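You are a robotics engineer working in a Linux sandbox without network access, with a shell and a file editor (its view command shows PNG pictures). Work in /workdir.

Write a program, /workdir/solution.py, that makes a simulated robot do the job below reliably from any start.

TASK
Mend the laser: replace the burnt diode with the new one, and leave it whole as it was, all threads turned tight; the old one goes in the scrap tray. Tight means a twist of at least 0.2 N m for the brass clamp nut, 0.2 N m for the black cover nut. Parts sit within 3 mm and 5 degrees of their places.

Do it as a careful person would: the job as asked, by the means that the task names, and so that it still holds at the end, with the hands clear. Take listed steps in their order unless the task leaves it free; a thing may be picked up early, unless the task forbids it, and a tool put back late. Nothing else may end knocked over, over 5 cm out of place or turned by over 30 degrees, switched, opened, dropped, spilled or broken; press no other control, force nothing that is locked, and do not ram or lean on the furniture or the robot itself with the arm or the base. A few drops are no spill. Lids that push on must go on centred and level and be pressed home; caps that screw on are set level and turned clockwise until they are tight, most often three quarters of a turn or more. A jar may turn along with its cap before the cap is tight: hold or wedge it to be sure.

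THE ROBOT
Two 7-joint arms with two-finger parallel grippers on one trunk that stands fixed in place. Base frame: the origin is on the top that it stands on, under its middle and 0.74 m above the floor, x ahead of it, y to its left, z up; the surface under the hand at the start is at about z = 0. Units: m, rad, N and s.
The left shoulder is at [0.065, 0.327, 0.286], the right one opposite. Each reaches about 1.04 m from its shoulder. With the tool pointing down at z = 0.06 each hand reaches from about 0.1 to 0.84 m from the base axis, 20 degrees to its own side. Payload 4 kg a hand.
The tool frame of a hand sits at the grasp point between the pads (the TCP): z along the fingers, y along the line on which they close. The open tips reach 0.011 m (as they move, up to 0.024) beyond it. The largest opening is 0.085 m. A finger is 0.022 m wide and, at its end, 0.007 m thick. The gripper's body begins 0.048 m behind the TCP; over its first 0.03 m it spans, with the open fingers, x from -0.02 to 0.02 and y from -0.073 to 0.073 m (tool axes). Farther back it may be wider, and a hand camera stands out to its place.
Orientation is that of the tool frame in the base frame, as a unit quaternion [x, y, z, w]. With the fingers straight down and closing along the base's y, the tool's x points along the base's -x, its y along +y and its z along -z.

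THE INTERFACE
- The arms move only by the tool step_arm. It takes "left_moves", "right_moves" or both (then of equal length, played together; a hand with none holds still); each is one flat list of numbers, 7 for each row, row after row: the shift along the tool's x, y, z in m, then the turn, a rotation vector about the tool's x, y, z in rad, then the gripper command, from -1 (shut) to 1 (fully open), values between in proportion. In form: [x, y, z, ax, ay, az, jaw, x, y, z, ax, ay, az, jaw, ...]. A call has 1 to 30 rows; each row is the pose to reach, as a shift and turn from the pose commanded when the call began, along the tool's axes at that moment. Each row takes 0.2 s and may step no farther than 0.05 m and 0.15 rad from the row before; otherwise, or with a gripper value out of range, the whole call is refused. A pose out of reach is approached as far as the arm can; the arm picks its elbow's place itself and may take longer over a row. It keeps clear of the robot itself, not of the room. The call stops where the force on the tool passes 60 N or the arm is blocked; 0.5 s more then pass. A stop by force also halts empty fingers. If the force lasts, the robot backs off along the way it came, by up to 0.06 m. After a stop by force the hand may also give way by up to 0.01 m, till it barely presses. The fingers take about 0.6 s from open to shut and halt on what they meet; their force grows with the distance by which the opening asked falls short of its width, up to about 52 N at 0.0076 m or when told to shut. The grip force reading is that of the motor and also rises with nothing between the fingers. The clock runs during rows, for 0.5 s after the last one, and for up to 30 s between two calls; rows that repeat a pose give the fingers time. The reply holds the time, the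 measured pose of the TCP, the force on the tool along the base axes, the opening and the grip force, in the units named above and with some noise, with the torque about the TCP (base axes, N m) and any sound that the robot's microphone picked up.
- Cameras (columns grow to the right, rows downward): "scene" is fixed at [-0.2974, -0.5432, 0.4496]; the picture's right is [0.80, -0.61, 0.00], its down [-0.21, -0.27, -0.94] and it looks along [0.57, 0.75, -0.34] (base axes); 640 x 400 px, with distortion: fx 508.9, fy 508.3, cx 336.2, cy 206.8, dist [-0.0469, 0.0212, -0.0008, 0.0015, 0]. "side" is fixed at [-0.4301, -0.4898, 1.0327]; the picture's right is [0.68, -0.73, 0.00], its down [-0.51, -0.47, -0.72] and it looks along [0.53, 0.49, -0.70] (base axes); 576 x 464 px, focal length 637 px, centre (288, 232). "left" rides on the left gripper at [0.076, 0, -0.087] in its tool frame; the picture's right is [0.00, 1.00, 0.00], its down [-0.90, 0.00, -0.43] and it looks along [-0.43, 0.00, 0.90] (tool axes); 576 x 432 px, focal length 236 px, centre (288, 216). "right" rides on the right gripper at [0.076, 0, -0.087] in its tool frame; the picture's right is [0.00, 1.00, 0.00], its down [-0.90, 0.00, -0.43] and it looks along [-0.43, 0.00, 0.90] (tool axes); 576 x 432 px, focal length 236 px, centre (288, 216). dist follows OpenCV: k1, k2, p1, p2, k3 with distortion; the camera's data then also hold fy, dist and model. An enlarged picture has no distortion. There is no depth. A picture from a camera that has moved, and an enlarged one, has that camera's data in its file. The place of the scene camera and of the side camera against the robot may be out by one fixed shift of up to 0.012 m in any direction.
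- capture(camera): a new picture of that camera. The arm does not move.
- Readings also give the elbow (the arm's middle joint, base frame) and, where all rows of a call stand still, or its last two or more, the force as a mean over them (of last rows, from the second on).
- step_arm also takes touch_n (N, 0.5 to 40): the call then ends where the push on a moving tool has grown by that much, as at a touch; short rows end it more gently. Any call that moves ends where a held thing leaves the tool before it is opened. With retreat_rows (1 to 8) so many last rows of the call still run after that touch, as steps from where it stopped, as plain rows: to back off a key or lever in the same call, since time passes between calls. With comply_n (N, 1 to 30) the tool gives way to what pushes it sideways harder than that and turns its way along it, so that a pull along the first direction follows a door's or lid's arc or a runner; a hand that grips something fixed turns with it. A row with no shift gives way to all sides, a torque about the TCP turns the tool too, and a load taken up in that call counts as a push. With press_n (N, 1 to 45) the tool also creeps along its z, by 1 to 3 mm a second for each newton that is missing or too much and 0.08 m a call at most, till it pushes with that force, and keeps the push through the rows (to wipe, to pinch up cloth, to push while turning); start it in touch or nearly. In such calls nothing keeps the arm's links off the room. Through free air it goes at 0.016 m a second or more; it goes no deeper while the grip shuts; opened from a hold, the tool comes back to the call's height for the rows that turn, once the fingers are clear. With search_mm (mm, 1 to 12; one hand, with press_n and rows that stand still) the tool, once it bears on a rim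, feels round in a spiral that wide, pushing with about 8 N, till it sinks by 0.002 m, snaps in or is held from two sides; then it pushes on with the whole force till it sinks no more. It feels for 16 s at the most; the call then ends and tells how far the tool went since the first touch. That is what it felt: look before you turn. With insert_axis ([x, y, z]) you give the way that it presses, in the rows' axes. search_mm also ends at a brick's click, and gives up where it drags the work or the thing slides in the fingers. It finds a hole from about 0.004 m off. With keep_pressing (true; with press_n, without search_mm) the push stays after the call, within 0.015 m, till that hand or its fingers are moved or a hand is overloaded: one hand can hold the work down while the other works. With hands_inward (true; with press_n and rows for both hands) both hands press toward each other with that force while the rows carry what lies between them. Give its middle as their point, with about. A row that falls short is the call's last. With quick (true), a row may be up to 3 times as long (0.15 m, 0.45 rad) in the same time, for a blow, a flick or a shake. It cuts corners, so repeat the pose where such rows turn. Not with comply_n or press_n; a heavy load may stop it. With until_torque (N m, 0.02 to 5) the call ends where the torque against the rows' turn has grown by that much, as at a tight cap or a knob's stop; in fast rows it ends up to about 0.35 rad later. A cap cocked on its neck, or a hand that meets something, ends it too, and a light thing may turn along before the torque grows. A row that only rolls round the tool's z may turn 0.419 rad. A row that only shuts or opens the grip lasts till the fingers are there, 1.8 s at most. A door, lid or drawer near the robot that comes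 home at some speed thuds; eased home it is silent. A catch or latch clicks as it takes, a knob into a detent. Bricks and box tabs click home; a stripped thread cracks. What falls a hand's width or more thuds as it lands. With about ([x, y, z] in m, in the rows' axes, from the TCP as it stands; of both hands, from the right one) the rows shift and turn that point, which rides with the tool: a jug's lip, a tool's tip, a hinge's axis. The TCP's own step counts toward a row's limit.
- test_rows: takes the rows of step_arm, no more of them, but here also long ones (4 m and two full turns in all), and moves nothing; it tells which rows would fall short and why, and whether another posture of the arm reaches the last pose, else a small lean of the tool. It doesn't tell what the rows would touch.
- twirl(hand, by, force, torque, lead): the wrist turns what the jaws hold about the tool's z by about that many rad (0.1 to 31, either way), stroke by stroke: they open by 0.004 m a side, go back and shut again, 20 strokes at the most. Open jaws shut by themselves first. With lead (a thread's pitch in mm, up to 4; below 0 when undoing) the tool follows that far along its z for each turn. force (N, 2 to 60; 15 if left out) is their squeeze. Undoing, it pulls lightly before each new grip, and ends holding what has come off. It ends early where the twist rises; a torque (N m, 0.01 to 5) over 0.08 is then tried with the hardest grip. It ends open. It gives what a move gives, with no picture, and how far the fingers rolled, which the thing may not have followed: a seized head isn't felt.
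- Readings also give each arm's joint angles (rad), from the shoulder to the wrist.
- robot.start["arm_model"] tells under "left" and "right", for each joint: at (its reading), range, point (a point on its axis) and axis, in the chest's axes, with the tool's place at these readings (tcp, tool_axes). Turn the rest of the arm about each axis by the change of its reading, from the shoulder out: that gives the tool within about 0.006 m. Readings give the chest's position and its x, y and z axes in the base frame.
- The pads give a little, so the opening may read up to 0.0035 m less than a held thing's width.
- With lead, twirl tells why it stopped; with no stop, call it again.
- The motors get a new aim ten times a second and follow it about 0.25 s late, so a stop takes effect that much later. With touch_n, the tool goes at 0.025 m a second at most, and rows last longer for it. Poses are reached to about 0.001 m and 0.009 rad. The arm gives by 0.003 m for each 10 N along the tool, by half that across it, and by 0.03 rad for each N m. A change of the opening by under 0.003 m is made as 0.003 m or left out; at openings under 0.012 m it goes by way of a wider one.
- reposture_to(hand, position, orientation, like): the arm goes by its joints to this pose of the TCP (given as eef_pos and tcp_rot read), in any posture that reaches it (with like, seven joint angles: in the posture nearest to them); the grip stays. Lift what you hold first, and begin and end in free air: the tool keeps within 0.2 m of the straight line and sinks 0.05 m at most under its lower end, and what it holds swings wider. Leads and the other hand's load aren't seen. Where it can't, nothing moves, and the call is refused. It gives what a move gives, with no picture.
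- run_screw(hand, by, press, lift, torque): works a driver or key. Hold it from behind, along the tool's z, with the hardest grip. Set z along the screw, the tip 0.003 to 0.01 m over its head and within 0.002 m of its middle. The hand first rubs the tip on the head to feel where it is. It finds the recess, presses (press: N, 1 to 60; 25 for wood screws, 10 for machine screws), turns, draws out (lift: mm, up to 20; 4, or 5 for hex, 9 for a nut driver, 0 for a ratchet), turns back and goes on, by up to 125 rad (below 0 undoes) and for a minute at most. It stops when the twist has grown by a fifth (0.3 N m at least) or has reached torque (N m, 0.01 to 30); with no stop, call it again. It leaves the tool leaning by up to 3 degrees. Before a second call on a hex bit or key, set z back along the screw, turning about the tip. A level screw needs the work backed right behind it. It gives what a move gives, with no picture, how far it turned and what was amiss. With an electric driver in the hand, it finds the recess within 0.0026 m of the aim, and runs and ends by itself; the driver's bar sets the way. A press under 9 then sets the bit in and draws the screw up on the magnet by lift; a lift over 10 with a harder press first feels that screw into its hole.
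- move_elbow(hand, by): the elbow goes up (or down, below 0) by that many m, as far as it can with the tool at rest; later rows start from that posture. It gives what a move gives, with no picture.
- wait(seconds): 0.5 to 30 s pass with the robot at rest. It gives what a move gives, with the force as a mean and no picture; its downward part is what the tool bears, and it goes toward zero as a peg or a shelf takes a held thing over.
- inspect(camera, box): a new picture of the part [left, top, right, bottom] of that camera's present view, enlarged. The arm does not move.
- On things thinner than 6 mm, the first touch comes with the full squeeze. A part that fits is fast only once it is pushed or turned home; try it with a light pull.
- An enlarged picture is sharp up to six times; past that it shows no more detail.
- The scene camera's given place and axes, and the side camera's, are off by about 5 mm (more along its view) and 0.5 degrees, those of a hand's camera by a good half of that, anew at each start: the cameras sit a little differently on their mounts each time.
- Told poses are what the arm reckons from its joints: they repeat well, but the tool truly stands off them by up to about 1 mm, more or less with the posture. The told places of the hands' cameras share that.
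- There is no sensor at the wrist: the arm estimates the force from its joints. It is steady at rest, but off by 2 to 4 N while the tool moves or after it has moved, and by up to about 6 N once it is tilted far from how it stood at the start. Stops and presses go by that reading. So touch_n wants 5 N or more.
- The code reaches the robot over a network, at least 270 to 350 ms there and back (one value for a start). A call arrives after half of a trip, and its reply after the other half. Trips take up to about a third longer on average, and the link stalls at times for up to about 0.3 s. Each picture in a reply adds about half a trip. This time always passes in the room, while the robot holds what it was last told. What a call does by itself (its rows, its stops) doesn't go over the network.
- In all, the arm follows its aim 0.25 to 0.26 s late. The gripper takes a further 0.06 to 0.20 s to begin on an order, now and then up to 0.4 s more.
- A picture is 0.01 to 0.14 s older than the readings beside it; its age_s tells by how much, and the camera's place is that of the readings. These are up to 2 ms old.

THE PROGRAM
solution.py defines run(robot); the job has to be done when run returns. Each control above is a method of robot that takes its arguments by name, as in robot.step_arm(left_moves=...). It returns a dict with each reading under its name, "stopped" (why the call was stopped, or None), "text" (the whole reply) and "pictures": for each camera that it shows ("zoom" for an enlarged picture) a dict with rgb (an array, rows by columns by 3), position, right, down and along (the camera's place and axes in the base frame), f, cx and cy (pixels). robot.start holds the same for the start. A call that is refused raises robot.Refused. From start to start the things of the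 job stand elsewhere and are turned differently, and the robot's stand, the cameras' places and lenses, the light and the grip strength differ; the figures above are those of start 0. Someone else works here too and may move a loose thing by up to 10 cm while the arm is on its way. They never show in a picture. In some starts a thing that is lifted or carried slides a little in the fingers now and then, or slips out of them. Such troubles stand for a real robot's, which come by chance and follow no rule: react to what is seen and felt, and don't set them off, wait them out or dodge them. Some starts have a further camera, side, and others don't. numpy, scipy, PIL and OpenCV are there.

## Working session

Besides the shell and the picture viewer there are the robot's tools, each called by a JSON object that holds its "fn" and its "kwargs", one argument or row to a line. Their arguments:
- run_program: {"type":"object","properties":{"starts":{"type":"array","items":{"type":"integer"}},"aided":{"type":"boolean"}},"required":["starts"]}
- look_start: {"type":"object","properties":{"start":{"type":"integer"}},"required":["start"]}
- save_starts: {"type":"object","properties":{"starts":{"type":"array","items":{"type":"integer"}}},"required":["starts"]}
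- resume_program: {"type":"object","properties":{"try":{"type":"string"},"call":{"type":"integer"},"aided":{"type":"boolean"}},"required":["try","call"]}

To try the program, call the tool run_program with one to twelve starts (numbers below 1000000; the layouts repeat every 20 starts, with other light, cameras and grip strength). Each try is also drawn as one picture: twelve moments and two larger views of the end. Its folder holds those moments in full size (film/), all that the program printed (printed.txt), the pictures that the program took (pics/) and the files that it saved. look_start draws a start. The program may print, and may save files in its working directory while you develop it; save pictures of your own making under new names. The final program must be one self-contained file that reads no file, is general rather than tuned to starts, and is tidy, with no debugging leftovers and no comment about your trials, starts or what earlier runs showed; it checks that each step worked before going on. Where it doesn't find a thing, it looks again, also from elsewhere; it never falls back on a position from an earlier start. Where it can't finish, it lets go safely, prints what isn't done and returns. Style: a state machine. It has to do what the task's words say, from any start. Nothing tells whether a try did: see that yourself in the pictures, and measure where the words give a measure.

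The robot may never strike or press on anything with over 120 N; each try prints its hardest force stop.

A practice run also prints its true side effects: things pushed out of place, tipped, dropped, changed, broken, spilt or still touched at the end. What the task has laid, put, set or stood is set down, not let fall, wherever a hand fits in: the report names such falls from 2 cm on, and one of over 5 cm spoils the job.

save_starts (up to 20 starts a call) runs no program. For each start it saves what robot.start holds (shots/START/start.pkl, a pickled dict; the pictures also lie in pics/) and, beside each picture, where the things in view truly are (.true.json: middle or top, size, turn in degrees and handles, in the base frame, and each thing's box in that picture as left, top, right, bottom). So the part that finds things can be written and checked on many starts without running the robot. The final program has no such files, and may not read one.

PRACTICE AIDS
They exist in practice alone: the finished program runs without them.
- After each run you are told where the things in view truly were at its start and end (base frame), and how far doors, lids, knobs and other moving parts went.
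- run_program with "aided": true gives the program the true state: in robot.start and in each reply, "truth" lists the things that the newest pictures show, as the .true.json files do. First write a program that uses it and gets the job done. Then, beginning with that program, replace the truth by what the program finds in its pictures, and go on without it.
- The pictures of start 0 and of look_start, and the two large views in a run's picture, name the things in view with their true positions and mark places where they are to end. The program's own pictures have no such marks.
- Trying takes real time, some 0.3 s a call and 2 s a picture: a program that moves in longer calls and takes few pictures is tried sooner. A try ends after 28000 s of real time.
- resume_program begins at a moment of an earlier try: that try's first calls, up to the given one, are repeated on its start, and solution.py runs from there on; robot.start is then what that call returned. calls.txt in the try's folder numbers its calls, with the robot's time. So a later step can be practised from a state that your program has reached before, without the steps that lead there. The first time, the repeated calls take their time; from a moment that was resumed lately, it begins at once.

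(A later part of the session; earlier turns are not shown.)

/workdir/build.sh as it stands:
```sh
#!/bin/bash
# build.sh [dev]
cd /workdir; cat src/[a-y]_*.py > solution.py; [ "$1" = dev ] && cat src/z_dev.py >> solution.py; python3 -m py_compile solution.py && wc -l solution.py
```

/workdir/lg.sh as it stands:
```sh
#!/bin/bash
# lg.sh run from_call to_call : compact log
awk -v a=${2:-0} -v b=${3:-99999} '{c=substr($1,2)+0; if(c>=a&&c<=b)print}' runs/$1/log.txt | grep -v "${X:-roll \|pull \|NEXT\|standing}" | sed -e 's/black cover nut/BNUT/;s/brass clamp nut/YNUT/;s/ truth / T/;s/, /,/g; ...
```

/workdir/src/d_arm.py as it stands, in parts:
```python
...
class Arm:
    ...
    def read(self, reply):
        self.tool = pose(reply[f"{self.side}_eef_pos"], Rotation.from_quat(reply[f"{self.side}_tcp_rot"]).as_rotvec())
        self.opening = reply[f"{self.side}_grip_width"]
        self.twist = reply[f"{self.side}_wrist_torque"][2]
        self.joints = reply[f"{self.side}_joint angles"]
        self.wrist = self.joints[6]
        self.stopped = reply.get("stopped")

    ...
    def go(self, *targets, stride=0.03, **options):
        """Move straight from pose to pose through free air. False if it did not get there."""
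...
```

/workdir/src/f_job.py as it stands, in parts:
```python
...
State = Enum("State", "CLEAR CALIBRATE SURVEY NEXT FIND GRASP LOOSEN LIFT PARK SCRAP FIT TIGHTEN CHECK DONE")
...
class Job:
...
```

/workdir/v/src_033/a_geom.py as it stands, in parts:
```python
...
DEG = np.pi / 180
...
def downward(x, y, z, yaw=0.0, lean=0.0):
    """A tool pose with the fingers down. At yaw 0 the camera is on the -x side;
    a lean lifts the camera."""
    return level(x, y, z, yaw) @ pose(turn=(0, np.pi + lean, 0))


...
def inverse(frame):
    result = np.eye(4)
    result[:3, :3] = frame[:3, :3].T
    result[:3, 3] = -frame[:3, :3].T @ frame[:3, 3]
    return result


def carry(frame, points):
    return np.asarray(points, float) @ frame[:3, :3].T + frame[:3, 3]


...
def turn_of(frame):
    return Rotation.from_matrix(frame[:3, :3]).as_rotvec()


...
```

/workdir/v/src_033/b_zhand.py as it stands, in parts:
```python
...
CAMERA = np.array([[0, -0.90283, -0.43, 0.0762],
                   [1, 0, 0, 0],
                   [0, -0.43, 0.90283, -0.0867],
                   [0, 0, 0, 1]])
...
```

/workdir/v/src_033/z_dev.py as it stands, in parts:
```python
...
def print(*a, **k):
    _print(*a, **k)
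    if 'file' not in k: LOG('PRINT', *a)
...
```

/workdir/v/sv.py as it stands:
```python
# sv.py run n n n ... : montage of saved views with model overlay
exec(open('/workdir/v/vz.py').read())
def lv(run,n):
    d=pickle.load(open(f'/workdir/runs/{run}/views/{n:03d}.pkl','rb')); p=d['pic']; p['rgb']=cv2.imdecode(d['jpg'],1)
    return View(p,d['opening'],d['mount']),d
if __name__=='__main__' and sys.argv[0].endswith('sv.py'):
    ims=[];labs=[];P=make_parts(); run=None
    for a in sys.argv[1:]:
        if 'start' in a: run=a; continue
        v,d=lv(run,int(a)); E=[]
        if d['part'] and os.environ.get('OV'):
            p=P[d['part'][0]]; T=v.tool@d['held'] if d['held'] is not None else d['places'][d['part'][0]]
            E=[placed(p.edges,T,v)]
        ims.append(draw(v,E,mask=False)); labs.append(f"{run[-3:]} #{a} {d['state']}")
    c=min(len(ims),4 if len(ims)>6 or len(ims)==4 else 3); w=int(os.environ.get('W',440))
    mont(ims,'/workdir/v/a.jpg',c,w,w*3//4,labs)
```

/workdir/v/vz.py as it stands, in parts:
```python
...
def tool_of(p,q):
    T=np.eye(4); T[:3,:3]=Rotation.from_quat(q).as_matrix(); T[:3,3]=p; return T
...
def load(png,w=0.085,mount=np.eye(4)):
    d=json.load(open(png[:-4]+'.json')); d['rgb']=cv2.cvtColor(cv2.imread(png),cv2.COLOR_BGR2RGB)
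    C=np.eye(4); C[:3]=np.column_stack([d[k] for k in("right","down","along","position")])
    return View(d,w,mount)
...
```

```bash
cd /workdir && X="roll \|pull \|NEXT" ./lg.sh 033_start218 | grep -n "held#\|sink\|FIT\|PRINT" | cut -c1-150 | head -90; cat v/sinks.py
```

```text
19:[96 217]   held#13 BNUT change(-0.2,-0.3,1.8|t1.4) vs nominal(-0.2,-0.3,1.8|t1.4) [0.86] w 0.0252
20:[102 225]   sink 2.1 lateral [-0.423  -0.0174] [-1.5,-0.6,0.9]
34:[178 394]   held#17 BNUT change(-0.2,-0.3,2.3|t1.8) vs nominal(-0.2,-0.3,2.3|t1.8) [0.94] w 0.0252
35:[184 402]   sink 2.2 lateral [ 0.2764 -0.0782] [-2.5,-0.2,1.5]
48:[204 433]   held#21 red cover change(-0.3,-1.7,0.6|y-0.3 t0.5) vs nominal(-0.3,-1.7,0.5|y-0.3 t0.5) [1.0] w 0.014
49:[211 443]   sink 0.4 lateral [0.2913 0.0429] [-1.5,-0.1,-1.3]
62:[232 476]   held#25 heat shield change(-0.6,-1.2,0.9|t0.0) vs nominal(-0.6,-1.4,0.5|t0.0) [0.98] w 0.0192
63:[239 485]   sink 0.5 lateral [-0.0444 -0.0566] [0.5,-0.5,-1.5]
77:[314 648]   held#29 YNUT change(-0.2,-0.3,1.5|t1.5) vs nominal(-0.2,-0.3,1.5|t1.5) [0.97] w 0.0252
78:[320 656]   sink 1.6 lateral [0.2818 0.4847] [-0.8,-1.4,1.8]
91:[345 692]   held#33 clamp bar change(-0.0,-0.4,1.9|t0.5) vs nominal(-0.3,-0.4,2.7|t0.6) [0.94] w 0.0161
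92:[352 702]   sink 0.4 lateral [0.8163 0.2023] [-0.9,-1.3,2.7]
106:[376 738]   held#38 burnt diode change(-0.1,-1.8,-0.4|y0.4 t7.2) vs nominal(-0.1,-1.4,-0.4|y0.4 t7.4) [0.33,0.35,0.33,0.73,0.74,0.73,0.7,0.84] w 0
107:[384 749]   sink -1.2 lateral [0.1673 0.379 ] [-1.2,-0.4,-0.1]
119:[403 782] FIT new diode (452.5,29.1,48.5|y136.3 t155.2) w 0.0161
120:[406 790]   held#42 new diode change(-0.3,-1.5,0.2|y0.5 t0.8) vs nominal(-0.3,-1.5,0.3|y0.5 t0.9) [0.42,0.41,0.42,0.93] w 0.0161
121:[409 796]   held#43 new diode change(-0.0,0.0,-0.0|y-0.1 t0.9) vs nominal(-0.3,-1.5,0.3|y0.4 t1.1) [0.98] w 0.0161
122:[421 810]   sink 4.3 lateral [0.3911 0.4796] [-2.0,-1.4,3.1]
123:[423 811]   held#44 new diode change(0.0,0.0,0.1|t0.6) vs nominal(-0.3,-1.5,0.4|y0.3 t1.2) [0.96] w 0.0161
124:[423 811] PRINT fit: the new diode needs another grip
126:[428 820]   held#45 new diode change(-0.3,-0.1,-0.4|y-0.9 t0.0) vs nominal(-0.6,-1.5,-0.1|y-0.6 t1.1) [0.94] w 0.0161
127:[435 829]   sink -0.0 lateral [0.5564 0.6946] [-1.7,-2.9,6.2]
137:[450 849] FIT new diode (298.7,-27.9,49.0|y-90.0 t155.0) w 0.0156
138:[452 853]   held#48 new diode change(-0.1,-1.4,-0.9|y0.6 t4.4) vs nominal(-0.1,-1.3,-1.2|y0.6 t4.4) [0.73,0.73,0.66,0.86,0.86,0.85,0.91] w 0.0156
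139:[455 859]   held#49 new diode change(-0.0,-0.0,-0.0|t0.0) vs nominal(-0.1,-1.4,-1.2|y0.6 t4.4) [0.95] w 0.0156
140:[466 872]   sink 4.8 lateral [ 0.7571 -0.2715] [-1.1,-2.2,2.4]
141:[468 873]   held#50 new diode change(0.0,0.0,0.1|t0.0) vs nominal(-0.1,-1.4,-1.1|y0.6 t4.4) [0.97] w 0.0151
142:[480 887]   sink 4.7 lateral [0.2781 0.6034] [-2.6,-1.6,6.0]
143:[482 888]   held#51 new diode change(0.0,-0.0,-0.1|t0.0) vs nominal(-0.1,-1.4,-1.2|y0.6 t4.5) [0.98] w 0.0151
144:[493 901]   sink 4.9 lateral [0.228  0.4865] [-1.5,-1.9,2.8]
145:[495 903]   held#52 new diode change(0.0,-0.0,-0.0|t0.0) vs nominal(-0.1,-1.4,-1.2|y0.6 t4.5) [0.97] w 0.0151
146:[506 915]   sink 5.0 lateral [-0.166   0.5859] [-1.5,-2.8,1.9]
147:[508 917]   held#53 new diode change(0.0,-0.0,-0.1|t0.4) vs nominal(-0.0,-1.4,-1.3|y0.6 t4.6) [0.96] w 0.0151
148:[519 930]   sink 4.8 lateral [-0.0419  0.7676] [-2.3,-2.8,4.1]
149:[521 931]   held#54 new diode change(-0.0,-0.0,0.0|y-0.1 t1.2) vs nominal(-0.1,-1.4,-1.2|y0.5 t4.7) [0.97] w 0.0151
150:[539 951]   sink 0.2 lateral [0.4125 0.463 ] [-1.4,-2.8,4.4]
161:[558 978] FIT clamp bar (301.3,-106.6,54.8|y-90.0 t179.8) w 0.0161
162:[560 982]   held#58 clamp bar change(-0.2,-0.4,2.5|y-0.1 t2.1) vs nominal(-0.4,-0.4,2.8|y-0.1 t2.1) [1.0] w 0.0161
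163:[563 987]   held#59 clamp bar change(0.0,-0.0,-0.1|t0.0) vs nominal(-0.4,-0.4,2.7|t1.6) [0.94] w 0.0161
164:[579 1006]   sink 8.9 lateral [-0.218   0.1176] [-4.8,-3.3,1.3]
165:[581 1008]   held#60 clamp bar change(0.0,0.0,-0.0|t0.0) vs nominal(-0.3,-0.4,2.6|y-0.1 t1.8) [0.94] w 0.0161
166:[601 1030]   sink 3.0 lateral [0.3248 0.0304] [-2.4,-1.2,0.3]
167:[603 1032]   held#61 clamp bar change(0.0,-0.0,-0.1|y-0.1 t0.0) vs nominal(-0.3,-0.4,2.6|y-0.1 t1.9) [0.96] w 0.0161
168:[610 1040]   sink 20.4 lateral [-0.2071  0.6188] [-0.9,-0.5,2.5]
169:[612 1042]   held#62 clamp bar change(0.0,0.0,-0.1|y0.1 t0.0) vs nominal(-0.3,-0.4,2.5|t1.6) [0.94] w 0.0161
170:[620 1051]   sink 18.7 lateral [-0.7923 -0.6914] [-3.5,-4.7,3.7]
171:[622 1052]   held#63 clamp bar change(0.0,-0.0,-0.0|t0.0) vs nominal(-0.3,-0.4,2.4|y-0.1 t1.5) [0.93] w 0.0161
172:[644 1077]   sink 2.9 lateral [-0.7568  0.3996] [-2.8,-2.5,2.7]
173:[646 1079]   held#64 clamp bar change(0.0,-0.0,0.0|t0.0) vs nominal(-0.2,-0.4,2.5|y-0.1 t1.6) [0.9] w 0.0161
174:[667 1103]   sink 2.2 lateral [-1.2959 -0.0972] [-1.5,-0.2,1.1]
175:[668 1104] PRINT fit: the clamp bar does not go home
177:[673 1114]   held#65 clamp bar change(-0.1,0.0,0.1|t0.0) vs nominal(-0.3,-0.4,2.5|y-0.1 t3.0) [0.91] w 0.0161
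178:[680 1123]   sink 0.2 lateral [-0.0341  0.388 ] [-1.7,-2.3,3.2]
188:[696 1144] FIT clamp bar (300.9,-112.2,55.3|y-89.8 t180.0) w 0.0161
189:[698 1148]   held#68 clamp bar change(-0.1,-0.4,2.5|y-0.1 t1.0) vs nominal(-0.4,-0.4,2.4|y-0.1 t0.9) [0.96] w 0.0161
190:[701 1154]   held#69 clamp bar change(0.0,-0.0,-0.0|t0.6) vs nominal(-0.4,-0.4,2.3|y-0.1 t1.2) [0.95] w 0.0161
191:[716 1171]   sink 8.2 lateral [-0.0415  0.1298] [-2.6,-0.6,0.8]
192:[718 1172]   held#70 clamp bar change(0.0,0.0,-0.1|t0.8) vs nominal(-0.4,-0.4,2.3|y-0.1 t1.5) [0.95] w 0.0161
193:[729 1185]   sink 20.4 lateral [0.5321 0.5637] [-0.9,-1.9,1.8]
194:[731 1186]   held#71 clamp bar change(0.0,-0.1,-0.0|y0.2 t1.2) vs nominal(-0.4,-0.4,2.2|t2.0) [0.93] w 0.0161
195:[742 1199]   sink 19.3 lateral [-0.8682  0.0773] [-5.7,-3.1,0.6]
196:[744 1200]   held#72 clamp bar change(-0.0,0.0,-0.1|y-0.1 t1.6) vs nominal(-0.4,-0.4,2.2|y-0.1 t2.4) [0.91] w 0.0161
197:[762 1221]   sink 3.2 lateral [ 0.1256 -0.4753] [1.4,-0.3,-0.3]
198:[764 1223]   held#73 clamp bar change(0.0,0.0,-0.0|t1.5) vs nominal(-0.3,-0.4,2.2|y-0.1 t2.2) [0.96] w 0.0161
199:[783 1244]   sink 2.3 lateral [-0.629   0.3535] [-2.1,-3.4,2.8]
200:[785 1246]   held#74 clamp bar change(-0.0,-0.0,0.1|t1.5) vs nominal(-0.4,-0.4,2.3|y-0.2 t2.9) [0.92] w 0.0161
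201:[805 1269]   sink 2.3 lateral [-0.2126 -0.0458] [-1.3,-2.0,2.8]
202:[806 1271] PRINT fit: the clamp bar does not go home
204:[811 1280]   held#75 clamp bar change(-0.0,-0.0,-0.1|y0.1 t1.7) vs nominal(-0.4,-0.4,2.1|y-0.1 t4.0) [0.92] w 0.0161
205:[818 1289]   sink 0.3 lateral [-0.1316  0.6922] [-3.1,-1.8,-0.2]
215:[833 1309] FIT clamp bar (295.3,-107.1,55.1|y-90.0 t179.6) w 0.0161
216:[835 1314]   held#78 clamp bar change(-0.1,-0.4,2.9|y-0.2 t1.5) vs nominal(0.2,-0.4,2.7|y-0.2 t1.7) [1.0] w 0.0161
217:[838 1319]   held#79 clamp bar change(0.0,-0.1,-0.2|y0.2 t0.6) vs nominal(0.2,-0.5,2.5|t1.5) [0.89] w 0.0161
218:[853 1336]   sink 8.9 lateral [-0.4308  0.1563] [-3.3,-3.6,0.3]
219:[855 1338]   held#80 clamp bar change(0.0,0.0,0.1|y-0.2 t0.0) vs nominal(0.2,-0.4,2.6|y-0.2 t1.1) [0.94] w 0.0161
220:[877 1363]   sink 3.2 lateral [0.0852 0.0241] [-1.9,-3.2,1.1]
221:[879 1365]   held#81 clamp bar change(0.0,-0.0,0.0|y0.2 t0.0) vs nominal(0.2,-0.5,2.6|t1.1) [0.92] w 0.0161
222:[885 1372]   sink 20.6 lateral [-0.149  0.045] [-2.8,-1.0,2.9]
223:[887 1373]   held#82 clamp bar change(0.0,0.0,-0.0|t0.0) vs nominal(0.2,-0.5,2.6|t1.2) [0.9] w 0.0161
224:[894 1381]   sink 19.3 lateral [-0.3036 -0.5585] [-2.8,-4.5,1.9]
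225:[896 1382]   held#83 clamp bar change(0.0,-0.0,0.1|t0.0) vs nominal(0.3,-0.5,2.7|t0.7) [0.89] w 0.0161
226:[914 1403]   sink 3.5 lateral [-0.437   0.3092] [-6.2,-0.8,2.0]
227:[916 1405]   held#84 clamp bar change(0.0,-0.0,0.0|t0.0) vs nominal(0.3,-0.5,2.8|y0.1 t1.1) [0.82] w 0.0156
228:[930 1421]   sink 9.0 lateral [-0.2728  0.092 ] [-3.2,-2.5,-0.1]
229:[931 1423] PRINT fit: the clamp bar does not go home
231:[936 1432]   held#85 clamp bar change(1.4,-0.1,0.8|y-0.7 t5.6) vs nominal(1.7,-0.6,3.6|y-0.7 t4.1) [0.68,0.43,0.71,0.86,0.53,0.86,0.86,0.55] w 0.0
232:[945 1445]   sink -0.2 lateral [0.2627 0.1106] [-1.2,-1.4,6.7]
242:[960 1465] FIT clamp bar (300.7,-112.1,54.9|y-89.8 t179.7) w 0.0161
243:[962 1470]   held#88 clamp bar change(-0.1,-0.4,2.4|y-0.3 t0.3) vs nominal(0.3,-0.4,1.6|y-0.3 t0.6) [0.99] w 0.0161
244:[965 1475]   held#89 clamp bar change(0.1,-0.0,-0.0|t0.0) vs nominal(0.4,-0.4,1.6|y-0.4 t0.0) [0.94] w 0.0161
import re,glob,sys,collections
out=collections.defaultdict(list)
for r in sorted(sum((glob.glob(f'runs/{a}_start*') for a in sys.argv[1:]),[])):
    st=None; h=None; seq=[]
    for l in open(r+'/log.txt'):
        m=re.match(r'\[\d+ \d+\] ([A-Z]{3,}) (.*) at \(',l)
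        if m and m.group(1)!='PRINT':
            if seq: out[st[1]].append(r[14:]+':'+' '.join(seq))
            seq=[]; st=m.groups()
        m=re.search(r'held#.*vs nominal\(([-\d.]+),([-\d.]+),([-\d.]+)',l)
        if m: h=m.group(3)
        m=re.search(r'sink ([-\d.]+)',l)
        if m and st[0]=='FIT': seq.append(f"{m.group(1)}[{h}]" if not seq else m.group(1))
for k,v in out.items(): print(k,'\n  ',' | '.join(v))
```

```bash
cd /workdir && X="roll \|pull \|NEXT" ./lg.sh 033_start218 0 410 | grep "see#\|standing\|held#\|laser\|LIFT" | cut -c1-150 | head -70
```

```text
[8 28]   see#2 red cover (308.9,172.6,6.0|y-0.3 t0.4)  [0.99] T[0.31,0.17,0.07] -90.0 0
[20 48]   laser (310.2,170.1,0.0|y-0.1 t0.0) mount [-1.1304  4.4348 -6.8579] [-0.2164 -0.1261 -0.2914] 0.92 T[0.31,0.17,0.07] -90.0 0
[23 55]   see#8 scrap tray (189.0,-129.2,-1.9|y-74.5 t2.3)  [1.0] T[0.189,-0.13,0.013] -74.0 0
[24 55]   see#9 new diode (457.6,24.5,7.3|y-133.9 t0.4)  [0.78] T[0.455,0.026,0.008] 136.0 0
[29 71]   see#11 BNUT (310.2,102.4,103.3|y-0.1 t0.3) off(0.1,0.3,0.3|t0.3) [0.93] T[0.31,0.102,0.11] -90.0 0
[29 71]   standing (310.2,102.2,103.0|y-0.1 t0.0) moved [-0.012  -0.2154 -0.3077] [0.93]
[34 76]   see#12 BNUT (309.9,102.2,103.0|y-0.1 t0.4) off(-0.2,0.1,0.0|t0.4) [0.91] T[0.31,0.102,0.11] -90.0 0
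[34 76]   standing (309.9,102.1,103.0|y-0.1 t0.0) moved [ 0.009  -0.1312 -0.0423] [0.91]
[91 205] LIFT BNUT (309.7,102.2,142.5|y23.5 t179.8) w 0.0252
[96 217]   held#13 BNUT change(-0.2,-0.3,1.8|t1.4) vs nominal(-0.2,-0.3,1.8|t1.4) [0.86] w 0.0252
[105 228]   see#14 BNUT (379.9,-199.6,0.2|y-90.0 t0.3)  [0.89] T[0.38,-0.2,0.008] -45.0 0
[108 234]   see#15 BNUT (310.0,238.3,103.4|y-0.1 t0.4) off(-0.3,0.2,0.4|t0.4) [1.0] T[0.31,0.238,0.11] -90.0 0
[108 234]   standing (310.0,238.1,103.0|y-0.1 t0.0) moved [ 0.0105 -0.2728 -0.4398] [1.0]
[113 239]   see#16 BNUT (310.0,238.3,103.4|y-0.1 t0.4) off(-0.4,0.2,0.4|t0.4) [1.0] T[0.31,0.238,0.11] -90.0 0
[113 239]   standing (310.0,238.0,103.0|y-0.1 t0.0) moved [-0.0154 -0.3171 -0.4003] [0.99]
[172 379] LIFT BNUT (309.8,237.9,141.9|y61.0 t179.9) w 0.0252
[178 394]   held#17 BNUT change(-0.2,-0.3,2.3|t1.8) vs nominal(-0.2,-0.3,2.3|t1.8) [0.94] w 0.0252
[187 405]   see#18 BNUT (455.8,-139.7,0.4|y-89.7 t1.0)  [0.86] T[0.456,-0.14,0.008] -45.0 0
[190 411]   see#19 red cover (310.6,169.8,13.9|y-0.2 t0.3) off(0.3,-0.3,-0.1|t0.3) [1.0] T[0.31,0.17,0.07] -90.0 0
[190 411]   standing (310.4,170.1,14.0|y-0.1 t0.0) moved [-0.1883  0.3131  0.0774] [0.95]
[195 416]   see#20 red cover (310.0,169.9,13.9|y-0.2 t0.2) off(-0.3,-0.2,-0.1|t0.2) [1.0] T[0.31,0.17,0.07] -90.0 0
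[195 416]   standing (310.0,170.2,14.0|y-0.1 t0.0) moved [-0.008   0.2791  0.1224] [0.96]
[199 422] LIFT red cover (310.0,170.3,130.4|y-89.9 t179.8) w 0.014
[204 433]   held#21 red cover change(-0.3,-1.7,0.6|y-0.3 t0.5) vs nominal(-0.3,-1.7,0.5|y-0.3 t0.5) [1.0] w 0.014
[214 446]   see#22 red cover (326.0,-329.3,-0.2|t0.5)  [1.0] T[0.326,-0.329,0.056] -90.0 0
[217 452]   see#23 heat shield (310.6,170.1,14.4|y-0.1 t0.1) off(0.4,-0.0,0.4|t0.1) [0.94] T[0.31,0.17,0.056] -90.0 0
[217 452]   standing (310.5,169.9,14.0|y-0.1 t0.0) moved [-0.1327 -0.168  -0.3596] [0.94]
[222 456]   see#24 heat shield (310.4,170.2,14.4|y-0.2 t0.2) off(0.2,0.1,0.4|t0.2) [0.96] T[0.31,0.17,0.056] -90.0 0
[222 456]   standing (310.3,169.9,14.0|y-0.2 t0.0) moved [-0.1192 -0.3133 -0.3976] [0.95]
[226 463] LIFT heat shield (310.3,170.0,104.8|y-105.3 t179.8) w 0.0192
[232 476]   held#25 heat shield change(-0.6,-1.2,0.9|t0.0) vs nominal(-0.6,-1.4,0.5|t0.0) [0.98] w 0.0192
[242 488]   see#26 heat shield (475.9,-348.4,0.2|y15.2 t0.0)  [0.92] T[0.476,-0.349,0.042] -75.0 0
[246 497]   see#27 YNUT (298.8,186.4,59.8|y-0.1 t0.3) off(-0.5,0.3,0.8|t0.3) [1.0] T[0.299,0.186,0.066] -90.0 0
[246 497]   standing (298.8,186.0,59.0|y-0.1 t0.0) moved [-0.0074 -0.3811 -0.7616] [1.0]
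[251 502]   see#28 YNUT (299.1,186.5,59.3|y-0.1 t0.4) off(-0.1,0.4,0.3|t0.4) [0.96] T[0.299,0.186,0.066] -90.0 0
[251 502]   standing (299.1,186.3,59.0|y-0.1 t0.0) moved [-0.0327 -0.2708 -0.2979] [0.95]
[308 634] LIFT YNUT (299.2,186.4,96.6|y73.6 t179.7) w 0.0252
[314 648]   held#29 YNUT change(-0.2,-0.3,1.5|t1.5) vs nominal(-0.2,-0.3,1.5|t1.5) [0.97] w 0.0252
[323 658]   see#30 YNUT (370.8,-143.6,0.5|y-90.0 t0.9)  [0.98] T[0.371,-0.144,0.008] -46.0 0
[326 665]   see#31 clamp bar (299.2,185.8,50.0|y-0.3 t0.1) off(-0.1,-0.3,-0.0|y-0.2 t0.1) [0.91] T[0.302,0.186,0.055] -90.0 0
[326 665]   standing (299.2,185.8,50.0|y-0.3 t0.0) moved [-0.0115  0.001   0.0493] [0.89]
[331 670]   see#32 clamp bar (299.1,186.1,50.3|y-0.2 t0.1) off(-0.2,0.0,0.3|y-0.1 t0.1) [0.96] T[0.302,0.186,0.055] -90.0 0
[331 670]   standing (299.3,186.1,50.0|y-0.2 t0.0) moved [ 0.1765  0.0108 -0.3174] [0.95]
[340 682] LIFT clamp bar (289.3,185.8,75.3|y-0.2 t179.9) w 0.0161
[345 692]   held#33 clamp bar change(-0.0,-0.4,1.9|t0.5) vs nominal(-0.3,-0.4,2.7|t0.6) [0.94] w 0.0161
[355 705]   see#34 clamp bar (301.3,-116.0,1.1|y-90.0 t1.2)  [0.95] T[0.301,-0.12,0.005] -180.0 0
[358 710]   see#35 burnt diode (327.8,186.9,43.3|y-0.2 t0.1) off(-0.4,0.8,1.3|y-0.1 t0.1) [0.89] T[0.328,0.186,0.042] -90.0 3
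[358 710]   standing (327.8,186.2,42.0|y-0.2 t0.0) moved [-0.0055 -0.6054 -1.257 ] [0.9]
[363 716]   see#36 burnt diode (327.2,186.3,43.1|y-0.3 t0.2) off(-1.0,0.2,1.1|y-0.2 t0.2) [0.88] T[0.328,0.186,0.042] -90.0 3
[363 716]   standing (327.2,185.9,42.0|y-0.4 t0.0) moved [-0.0106 -0.4077 -1.0535] [0.88]
[369 725] LIFT burnt diode (327.1,181.1,63.0|y-90.4 t155.3) w 0.0161
[374 735]   see#37 scrap tray (189.8,-129.0,-0.7|y-74.4 t2.0)  [0.88] T[0.189,-0.13,0.013] -74.0 0
[376 738]   held#38 burnt diode change(-0.1,-1.8,-0.4|y0.4 t7.2) vs nominal(-0.1,-1.4,-0.4|y0.4 t7.4) [0.33,0.35,0.33,0.73,0.74,0.73,0.7,0.84] w 0.016
[387 752]   see#39 burnt diode (190.5,-121.7,11.3|y147.3 t0.0)  [0.98] T[0.189,-0.122,0.012] 57.0 15
[392 766]   see#40 new diode (455.5,26.1,7.1|y-133.9 t0.3)  [0.94] T[0.455,0.026,0.008] 136.0 0
[392 766]   standing (455.7,25.9,7.9|y-133.8 t0.0) moved [ 0.2237 -0.1953  0.8617] [0.95]
[397 772]   see#41 new diode (455.9,26.0,7.6|y-133.8 t0.2)  [0.85] T[0.455,0.026,0.008] 136.0 0
[397 772]   standing (455.9,26.0,7.9|y-133.8 t0.0) moved [ 0.0291 -0.0273  0.3514] [0.84]
[402 780] LIFT new diode (452.8,29.5,28.8|y136.4 t155.1) w 0.0161
[406 790]   held#42 new diode change(-0.3,-1.5,0.2|y0.5 t0.8) vs nominal(-0.3,-1.5,0.3|y0.5 t0.9) [0.42,0.41,0.42,0.93] w 0.0161
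[409 796]   held#43 new diode change(-0.0,0.0,-0.0|y-0.1 t0.9) vs nominal(-0.3,-1.5,0.3|y0.4 t1.1) [0.98] w 0.0161
```

```bash
cd /workdir && cat src/b_zhand.py; cat > v/t21.py <<'E'
exec(open('/workdir/v/vz.py').read())
for s in sorted(os.listdir('shots'),key=int):
    d=pickle.load(open(f'shots/{s}/start.pkl','rb'))
    T=tool_of(d['right_eef_pos'],d['right_tcp_rot']); p=d['pictures']['right']
    C=np.eye(4); C[:3]=np.column_stack([p[k] for k in("right","down","along","position")])
    E=inverse(CAMERA)@inverse(T)@C
    print(s,(inverse(T)@C)[:3,3]*1000,(turn_of(E)/DEG).round(2),p['f'],p['cx'],p['cy'],p['rgb'].shape, [k for k in p if k not in('rgb','position','right','down','along','f','cx','cy')])
E
python3 v/t21.py
```

```text
# -------------------------------------------------------------------- hand
# All in the tool frame.

CAMERA = np.array([[0, -0.90283, -0.43, 0.0762],
                   [1, 0, 0, 0],
                   [0, -0.43, 0.90283, -0.0867],
                   [0, 0, 0, 1]])
WRIST = (0, 0, -0.31)
BODY_BLOCKS = [corners((-0.04, 0.04), (-0.042, 0.042), (-0.36, -0.075)),
               corners((-0.055, -0.03), (-0.022, 0.022), (-0.11, -0.066)),
               corners((0.03, 0.1), (-0.022, 0.022), (-0.115, -0.07)),
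               corners((0.03, 0.078), (-0.048, 0.048), (-0.16, -0.125))]


def tip_of(opening):
    """How far the fingertips reach at an opening."""
    return np.sqrt(0.0568 ** 2 - (opening / 2 - 0.0053) ** 2) - 0.0322


def finger_blocks(opening):
    """Blocks of eight corners that enclose the fingers and their links."""
    half, tip = opening / 2, tip_of(opening)
    blocks = [corners((-0.03, 0.03), (-0.05, 0.05), (-0.08, -0.05))]
    for s in (1, -1):
        blocks.append(corners((-0.011, 0.0113), (s * (half - 0.0003), s * (half + 0.0077)), (tip - 0.04, tip)))
        blocks.append(np.vstack([
            corners((-0.011, 0.0115), (s * half, s * (half + 0.016)), (tip - 0.02,)),
            corners((-0.014, 0.015), (s * half, s * (half + 0.02)), (tip - 0.038,))]))
        blocks.append(np.vstack([
            corners((-0.02, 0.02), (s * (half + 0.0005), s * (half + 0.028)), (tip - 0.037,)),
            corners((-0.02, 0.02), (s * 0.008, s * (0.06 + 0.3 * half)), (-0.056,))]))
    return blocks


def skin(block, step):
    """Points about `step` apart on the faces of a block of eight corners."""
    block = block.reshape(2, 2, 2, 3)
    counts = [int(np.linalg.norm(np.diff(block, axis=axis), axis=-1).max() / step) + 2 for axis in range(3)]
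    weights = [np.column_stack([np.linspace(1, 0, count), np.linspace(0, 1, count)]) for count in counts]
    outer = np.ones(counts, bool)
    outer[1:-1, 1:-1, 1:-1] = False
    return np.einsum("ai,bj,ck,ijkd->abcd", *weights, block)[outer]


@functools.lru_cache(maxsize=None)
def hand_points(width, opening):
    """Points on the hand as it closes from an opening to a width."""
    blocks = finger_blocks(opening) + finger_blocks(width + 0.001)[1::3] + BODY_BLOCKS
    return np.vstack([skin(block, np.clip((tip_of(opening) - block[:, 2].max()) / 6, 0.003, 0.016))
                      for block in blocks])
0 [ 75.9  -0.4 -86.4] [ 0.08 -0.06  0.03] 236.3 288.0 216.0 (432, 576, 3) ['age_s']
1 [ 76.3  -0.1 -86.3] [-0.    0.05  0.01] 236.3 288.0 216.0 (432, 576, 3) ['age_s']
2 [ 76.5  -0.3 -86.4] [-0.14  0.04  0.02] 236.3 288.0 216.0 (432, 576, 3) ['age_s']
3 [ 76.6718  -0.2083 -86.148 ] [-0.13  0.01  0.03] 236.3 288.0 216.0 (432, 576, 3) ['age_s']
4 [ 76.4273   0.3977 -86.2524] [-0.04 -0.12 -0.05] 236.3 288.0 216.0 (432, 576, 3) ['age_s']
5 [ 76.2002  -0.0476 -86.5   ] [-0.08  0.    0.09] 236.3 288.0 216.0 (432, 576, 3) ['age_s']
6 [ 76.3004  -0.1474 -86.2   ] [ 0.   -0.    0.11] 236.3 288.0 216.0 (432, 576, 3) ['age_s']
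7 [ 75.9728  -0.1    -86.3482] [ 0.01 -0.03 -0.04] 236.3 288.0 216.0 (432, 576, 3) ['age_s']
8 [ 75.9998   0.152  -86.5   ] [0.08 0.02 0.01] 236.3 288.0 216.0 (432, 576, 3) ['age_s']
9 [ 76.3998  -0.1528 -86.1   ] [-0.02  0.06 -0.09] 236.3 288.0 216.0 (432, 576, 3) ['age_s']
10 [ 75.8727  -0.057  -86.4487] [ 0.02 -0.02 -0.03] 236.3 288.0 216.0 (432, 576, 3) ['age_s']
11 [ 76.5   0.3 -86.5] [ 0.02  0.07 -0.03] 236.3 288.0 216.0 (432, 576, 3) ['age_s']
12 [ 76.2274   0.3    -86.3526] [0.09 0.07 0.06] 236.3 288.0 216.0 (432, 576, 3) ['age_s']
13 [ 76.3  -0.3 -86.4] [ 0.02 -0.07 -0.04] 236.3 288.0 216.0 (432, 576, 3) ['age_s']
14 [ 76.2998   0.0802 -86.2002] [-0.08  0.04  0.05] 236.3 288.0 216.0 (432, 576, 3) ['age_s']
15 [ 76.8      0.0728 -86.4   ] [-0.06 -0.15 -0.07] 236.3 288.0 216.0 (432, 576, 3) ['age_s']
16 [ 76.1   0.2 -86.1] [0.02 0.02 0.01] 236.3 288.0 216.0 (432, 576, 3) ['age_s']
17 [ 76.4   0.  -86.4] [-0.01  0.08 -0.06] 236.3 288.0 216.0 (432, 576, 3) ['age_s']
18 [ 76.1009   0.2746 -86.6009] [0.09 0.08 0.07] 236.3 288.0 216.0 (432, 576, 3) ['age_s']
19 [ 76.3     0.073 -86.5  ] [ 0.02 -0.02 -0.08] 236.3 288.0 216.0 (432, 576, 3) ['age_s']
```

```bash
cd /workdir && sed -n 192,206p runs/033_start218/calls.txt | cut -c1-260; ls runs/033_start218 runs/033_start218/pics | head -30; cat > v/t22.py <<'E'
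exec(open('/workdir/v/sv.py').read().split("if __name__")[0])
for n in (19,20,21,22,24,25,26):
    v,d=lv('033_start218',n); print(n,d['state'],v.tool[:3,3]*1000,(turn_of(downward(0,0,0,-90*DEG)@inverse(v.tool))/DEG).round(2),v.focal,v.centre,v.rgb.shape)
E
python3 v/t22.py
```

```text
192 413.3 s step_arm
193 414.6 s step_arm
194 415.7 s step_arm
195 416.1 s inspect
196 417.5 s step_arm
197 419.9 s step_arm
198 421.0 s step_arm
199 422.5 s step_arm
200 424.4 s step_arm
201 425.3 s test_rows
202 430.4 s step_arm
203 432.7 s step_arm
204 433.1 s inspect
205 434.4 s step_arm
206 437.3 s step_arm
runs/033_start218:
calls.txt
film
film.png
log.txt
pics
printed.txt
solution.py
states
views

runs/033_start218/pics:
000_left.json
000_left.png
000_right.json
000_right.png
000_scene.json
000_scene.png
000_side.json
000_side.png
009_right.json
009_right.png
010_zoom.json
010_zoom.png
014_zoom.json
014_zoom.png
018_zoom.json
018_zoom.png
022_zoom.json
022_zoom.png
19 find [309.9848 170.7706 199.4237] [ 0.02  0.17 -0.25] 391.1 [282.5 245.3] (432, 576, 3)
20 grasp [310.6694 171.2389 159.2683] [-0.02  0.19  0.24] 362.0 [284.4 210.9] (432, 576, 3)
21 park [ 326.174  -327.8611  156.9683] [-0.02  0.22 -0.19] 330.4 [284.7 181.2] (432, 576, 3)
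22 check [ 325.5136 -327.1642  150.5572] [-0.03  0.18 -0.19] 358.2 [284.5 213.2] (432, 576, 3)
24 grasp [310.9106 170.9068 134.0389] [-0.15  0.39 15.21] 510.4 [283.2 206.9] (432, 576, 3)
25 park [ 475.2218 -349.0137  122.3608] [ 0.27  0.17 -0.13] 484.4 [282.4 162.2] (432, 576, 3)
26 check [ 475.8027 -347.6896  124.8117] [-0.14  0.08 -0.13] 495.5 [283.3 211.3] (432, 576, 3)
```

{"fn": "save_starts", "kwargs": {
  "starts": [218,42,202,213,1105]
}}

```text
shots/218: start.pkl, pics/000_scene.true.json, pics/000_right.true.json, pics/000_left.true.json, pics/000_side.true.json
shots/42: start.pkl, pics/000_scene.true.json, pics/000_right.true.json, pics/000_left.true.json, pics/000_side.true.json
shots/202: start.pkl, pics/000_scene.true.json, pics/000_right.true.json, pics/000_left.true.json, pics/000_side.true.json
shots/213: start.pkl, pics/000_scene.true.json, pics/000_right.true.json, pics/000_left.true.json, pics/000_side.true.json
shots/1105: start.pkl, pics/000_scene.true.json, pics/000_right.true.json, pics/000_left.true.json, pics/000_side.true.json
```

```bash
cd /workdir && python3 v/t21.py | tail -5; cat runs/033_start218/pics/000_right.json; cat runs/033_start218/pics/014_zoom.json
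```

```text
42 [ 76.3     -0.127  -86.5004] [ 0.01 -0.03  0.07] 236.3 288.0 216.0 (432, 576, 3) ['age_s']
202 [ 76.3   0.3 -86.3] [-0.04  0.02 -0.04] 236.3 288.0 216.0 (432, 576, 3) ['age_s']
213 [ 76.7998   0.1536 -86.2   ] [0.02 0.02 0.05] 236.3 288.0 216.0 (432, 576, 3) ['age_s']
218 [ 77.4   0.2 -86.1] [-0.11  0.07 -0.12] 236.3 288.0 216.0 (432, 576, 3) ['age_s']
1105 [ 76.355   -0.1    -86.4061] [0.12 0.02 0.1 ] 236.3 288.0 216.0 (432, 576, 3) ['age_s']
{"position": [0.2977, -0.0271, 0.4776], "right": [-0.0024, 1.0, 0.0002], "down": [0.902, 0.0021, 0.4317], "along": [0.4317, 0.0012, -0.902], "f": 236.3, "cx": 288.0, "cy": 216.0, "age_s": 0.031}{"position": [0.2675, 0.2562, 0.3151], "right": [0.1702, 0.9854, -0.0003], "down": [0.8886, -0.1533, 0.4325], "along": [0.4261, -0.0738, -0.9016], "f": 546.6, "cx": 478.8, "cy": 324.7, "age_s": 0.021}
```

```bash
cd /workdir && cat > devcfg.py <<'E'
def _t(self):
    arm=self.arm
    for x,y,z,yaw in ((0.3,-0.1,0.3,0),(0.3,-0.1,0.25,-90),(0.35,-0.2,0.2,-170),(0.35,-0.2,0.22,-170)):
        arm.go(downward(x,y,z,yaw*DEG))
        for r,k in ((self.robot.capture(camera='right'),'right'),(self.robot.inspect(camera='right',box=[100,100,300,250]),'zoom')):
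            p=r['pictures'][k]; C=np.eye(4); C[:3]=np.column_stack([p[q] for q in("right","down","along","position")]); T=C@inverse(CAMERA)
            e=r.get('right_eef_pos')
            print(k,'last',(carry(inverse(T),arm.tool[:3,3])*1000).round(2),'reply',None if e is None else (carry(inverse(T),np.array(e))*1000).round(2), (turn_of(inverse(T)@arm.tool)/DEG).round(2))
    print(list(r)); print(r['text'])
    self.todo=[]; return State.DONE
Job.clear=_t
E
./build.sh dev
```

```text
1909 solution.py
```

{"fn": "run_program", "kwargs": {
  "starts": [218,42],
  "aided": true
}}

```text
start 218: the program ran to its end; ended at 16 s after 13 calls; force stops 0; side effects: none; picture: runs/035_start218/film.png
truly, at the start (base frame, m): diode middle [0.455, 0.026, 0.008], turned 136.0 degrees; red laser cover middle [0.31, 0.17, 0.07], turned -90.0 degrees; black cover nut middle [0.31, 0.238, 0.11], turned -90.0 degrees; black cover nut middle [0.31, 0.102, 0.11], turned -90.0 degrees; scrap tray top [0.189, -0.13, 0.004], turned 106.0 degrees; diode keeper middle [0.4, -0.065, 0.01], turned -90.0 degrees; laser leaflet middle [0.619, 0.17, 0.133], turned -90.0 degrees; scrap tray middle [0.189, -0.13, 0.013], turned -74.0 degrees
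truly, at the end (base frame, m): diode middle [0.455, 0.026, 0.008], turned 136.0 degrees; red laser cover middle [0.31, 0.17, 0.07], turned -90.0 degrees; black cover nut middle [0.31, 0.238, 0.11], turned -90.0 degrees; black cover nut middle [0.31, 0.102, 0.11], turned -90.0 degrees; scrap tray top [0.189, -0.13, 0.004], turned 106.0 degrees; diode keeper middle [0.4, -0.065, 0.01], turned -90.0 degrees; scrap tray middle [0.189, -0.13, 0.013], turned -74.0 degrees; laser leaflet middle [0.619, 0.17, 0.133], turned -90.0 degrees
right last [-1.01 -0.68 -0.53] reply None [-0.1   0.01  0.11]
zoom last [-0.84 -0.75 -0.65] reply None [-0.12 -0.01  0.12]
right last [-1.38 -0.45 -0.81] reply None [0.04 0.06 0.14]
zoom last [-1.36 -0.36 -0.9 ] reply None [0.03 0.07 0.16]
right last [-1.28 -0.24 -0.88] reply None [ 0.08 -0.1   0.36]
zoom last [-1.29 -0.2  -0.88] reply None [ 0.09 -0.1   0.39]
right last [-1.58 -0.15 -0.61] reply None [0.03 0.06 0.07]
zoom last [-1.55 -0.21 -0.77] reply None [0.05 0.09 0.09]
['stopped', 'text', '2.88 times; it has an f, cx and cy of its own', 'truth', 'pictures']
2.88 times; it has an f, cx and cy of its own
the laser is mended
time 16.1 calls 13 pics 0 cpu 1

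start 42: the program ran to its end; ended at 16 s after 13 calls; force stops 0; side effects: none; picture: runs/035_start42/film.png
truly, at the start (base frame, m): diode middle [0.347, 0.019, 0.008], turned 178.0 degrees; red laser cover middle [0.21, 0.22, 0.07], turned -90.0 degrees; black cover nut middle [0.21, 0.288, 0.11], turned -90.0 degrees; black cover nut middle [0.21, 0.152, 0.11], turned -90.0 degrees; scrap tray top [0.149, 0.021, 0.004], turned 50.0 degrees; diode keeper middle [0.308, -0.042, 0.01], turned -78.0 degrees; laser leaflet middle [0.495, 0.236, 0.133], turned -91.0 degrees; scrap tray middle [0.149, 0.021, 0.013], turned -130.0 degrees
truly, at the end (base frame, m): diode middle [0.347, 0.019, 0.008], turned 178.0 degrees; red laser cover middle [0.21, 0.22, 0.07], turned -90.0 degrees; black cover nut middle [0.21, 0.288, 0.11], turned -90.0 degrees; black cover nut middle [0.21, 0.152, 0.11], turned -90.0 degrees; scrap tray top [0.149, 0.021, 0.004], turned 50.0 degrees; diode keeper middle [0.308, -0.042, 0.01], turned -78.0 degrees; laser leaflet middle [0.495, 0.236, 0.133], turned -91.0 degrees; scrap tray middle [0.149, 0.021, 0.013], turned -130.0 degrees
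right last [ 0.11 -0.23 -0.09] reply None [-0.08 -0.11 -0.07]
zoom last [ 0.18 -0.39 -0.12] reply None [-0.11 -0.13 -0.07]
right last [ 0.06  0.34 -0.88] reply None [-0.06  0.01  0.09]
zoom last [ 0.15  0.3  -0.78] reply None [-0.06  0.    0.11]
right last [ 0.08  0.09 -0.53] reply None [-0.02 -0.1   0.14]
zoom last [ 0.03  0.16 -0.45] reply None [-0.03 -0.11  0.18]
right last [-0.01  0.03 -0.64] reply None [0.05 0.13 0.01]
zoom last [ 0.03 -0.   -0.8 ] reply None [0.07 0.16 0.02]
['stopped', 'text', '2.88 times; it has an f, cx and cy of its own', 'truth', 'pictures']
2.88 times; it has an f, cx and cy of its own
the laser is mended
time 15.8 calls 13 pics 0 cpu 1
```

{"fn": "save_starts", "kwargs": {
  "starts": [21,23,24,26,27,31,32,33,35,36,37,38,40,41,43,45,46,47,48,49]
}}

```text
shots/21: start.pkl, pics/000_scene.true.json, pics/000_right.true.json, pics/000_left.true.json, pics/000_side.true.json
shots/23: start.pkl, pics/000_scene.true.json, pics/000_right.true.json, pics/000_left.true.json, pics/000_side.true.json
shots/24: start.pkl, pics/000_scene.true.json, pics/000_right.true.json, pics/000_left.true.json, pics/000_side.true.json
shots/26: start.pkl, pics/000_scene.true.json, pics/000_right.true.json, pics/000_left.true.json, pics/000_side.true.json
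shots/27: start.pkl, pics/000_scene.true.json, pics/000_right.true.json, pics/000_left.true.json, pics/000_side.true.json
shots/31: start.pkl, pics/000_scene.true.json, pics/000_right.true.json, pics/000_left.true.json, pics/000_side.true.json
shots/32: start.pkl, pics/000_scene.true.json, pics/000_right.true.json, pics/000_left.true.json, pics/000_side.true.json
shots/33: start.pkl, pics/000_scene.true.json, pics/000_right.true.json, pics/000_left.true.json, pics/000_side.true.json
shots/35: start.pkl, pics/000_scene.true.json, pics/000_right.true.json, pics/000_left.true.json, pics/000_side.true.json
shots/36: start.pkl, pics/000_scene.true.json, pics/000_right.true.json, pics/000_left.true.json, pics/000_side.true.json
shots/37: start.pkl, pics/000_scene.true.json, pics/000_right.true.json, pics/000_left.true.json, pics/000_side.true.json
shots/38: start.pkl, pics/000_scene.true.json, pics/000_right.true.json, pics/000_left.true.json, pics/000_side.true.json
shots/40: start.pkl, pics/000_scene.true.json, pics/000_right.true.json, pics/000_left.true.json, pics/000_side.true.json
shots/41: start.pkl, pics/000_scene.true.json, pics/000_right.true.json, pics/000_left.true.json, pics/000_side.true.json
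shots/43: start.pkl, pics/000_scene.true.json, pics/000_right.true.json, pics/000_left.true.json, pics/000_side.true.json
shots/45: start.pkl, pics/000_scene.true.json, pics/000_right.true.json, pics/000_left.true.json, pics/000_side.true.json
shots/46: start.pkl, pics/000_scene.true.json, pics/000_right.true.json, pics/000_left.true.json, pics/000_side.true.json
shots/47: start.pkl, pics/000_scene.true.json, pics/000_right.true.json, pics/000_left.true.json, pics/000_side.true.json
shots/48: start.pkl, pics/000_scene.true.json, pics/000_right.true.json, pics/000_left.true.json, pics/000_side.true.json
shots/49: start.pkl, pics/000_scene.true.json, pics/000_right.true.json, pics/000_left.true.json, pics/000_side.true.json
```

{"fn": "save_starts", "kwargs": {
  "starts": [50,54,59,203,206,207,212,214,215,216,217,219]
}}

```text
shots/50: start.pkl, pics/000_scene.true.json, pics/000_right.true.json, pics/000_left.true.json, pics/000_side.true.json
shots/54: start.pkl, pics/000_scene.true.json, pics/000_right.true.json, pics/000_left.true.json, pics/000_side.true.json
shots/59: start.pkl, pics/000_scene.true.json, pics/000_right.true.json, pics/000_left.true.json, pics/000_side.true.json
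shots/203: start.pkl, pics/000_scene.true.json, pics/000_right.true.json, pics/000_left.true.json, pics/000_side.true.json
shots/206: start.pkl, pics/000_scene.true.json, pics/000_right.true.json, pics/000_left.true.json, pics/000_side.true.json
shots/207: start.pkl, pics/000_scene.true.json, pics/000_right.true.json, pics/000_left.true.json, pics/000_side.true.json
shots/212: start.pkl, pics/000_scene.true.json, pics/000_right.true.json, pics/000_left.true.json, pics/000_side.true.json
shots/214: start.pkl, pics/000_scene.true.json, pics/000_right.true.json, pics/000_left.true.json, pics/000_side.true.json
shots/215: start.pkl, pics/000_scene.true.json, pics/000_right.true.json, pics/000_left.true.json, pics/000_side.true.json
shots/216: start.pkl, pics/000_scene.true.json, pics/000_right.true.json, pics/000_left.true.json, pics/000_side.true.json
shots/217: start.pkl, pics/000_scene.true.json, pics/000_right.true.json, pics/000_left.true.json, pics/000_side.true.json
shots/219: start.pkl, pics/000_scene.true.json, pics/000_right.true.json, pics/000_left.true.json, pics/000_side.true.json
```

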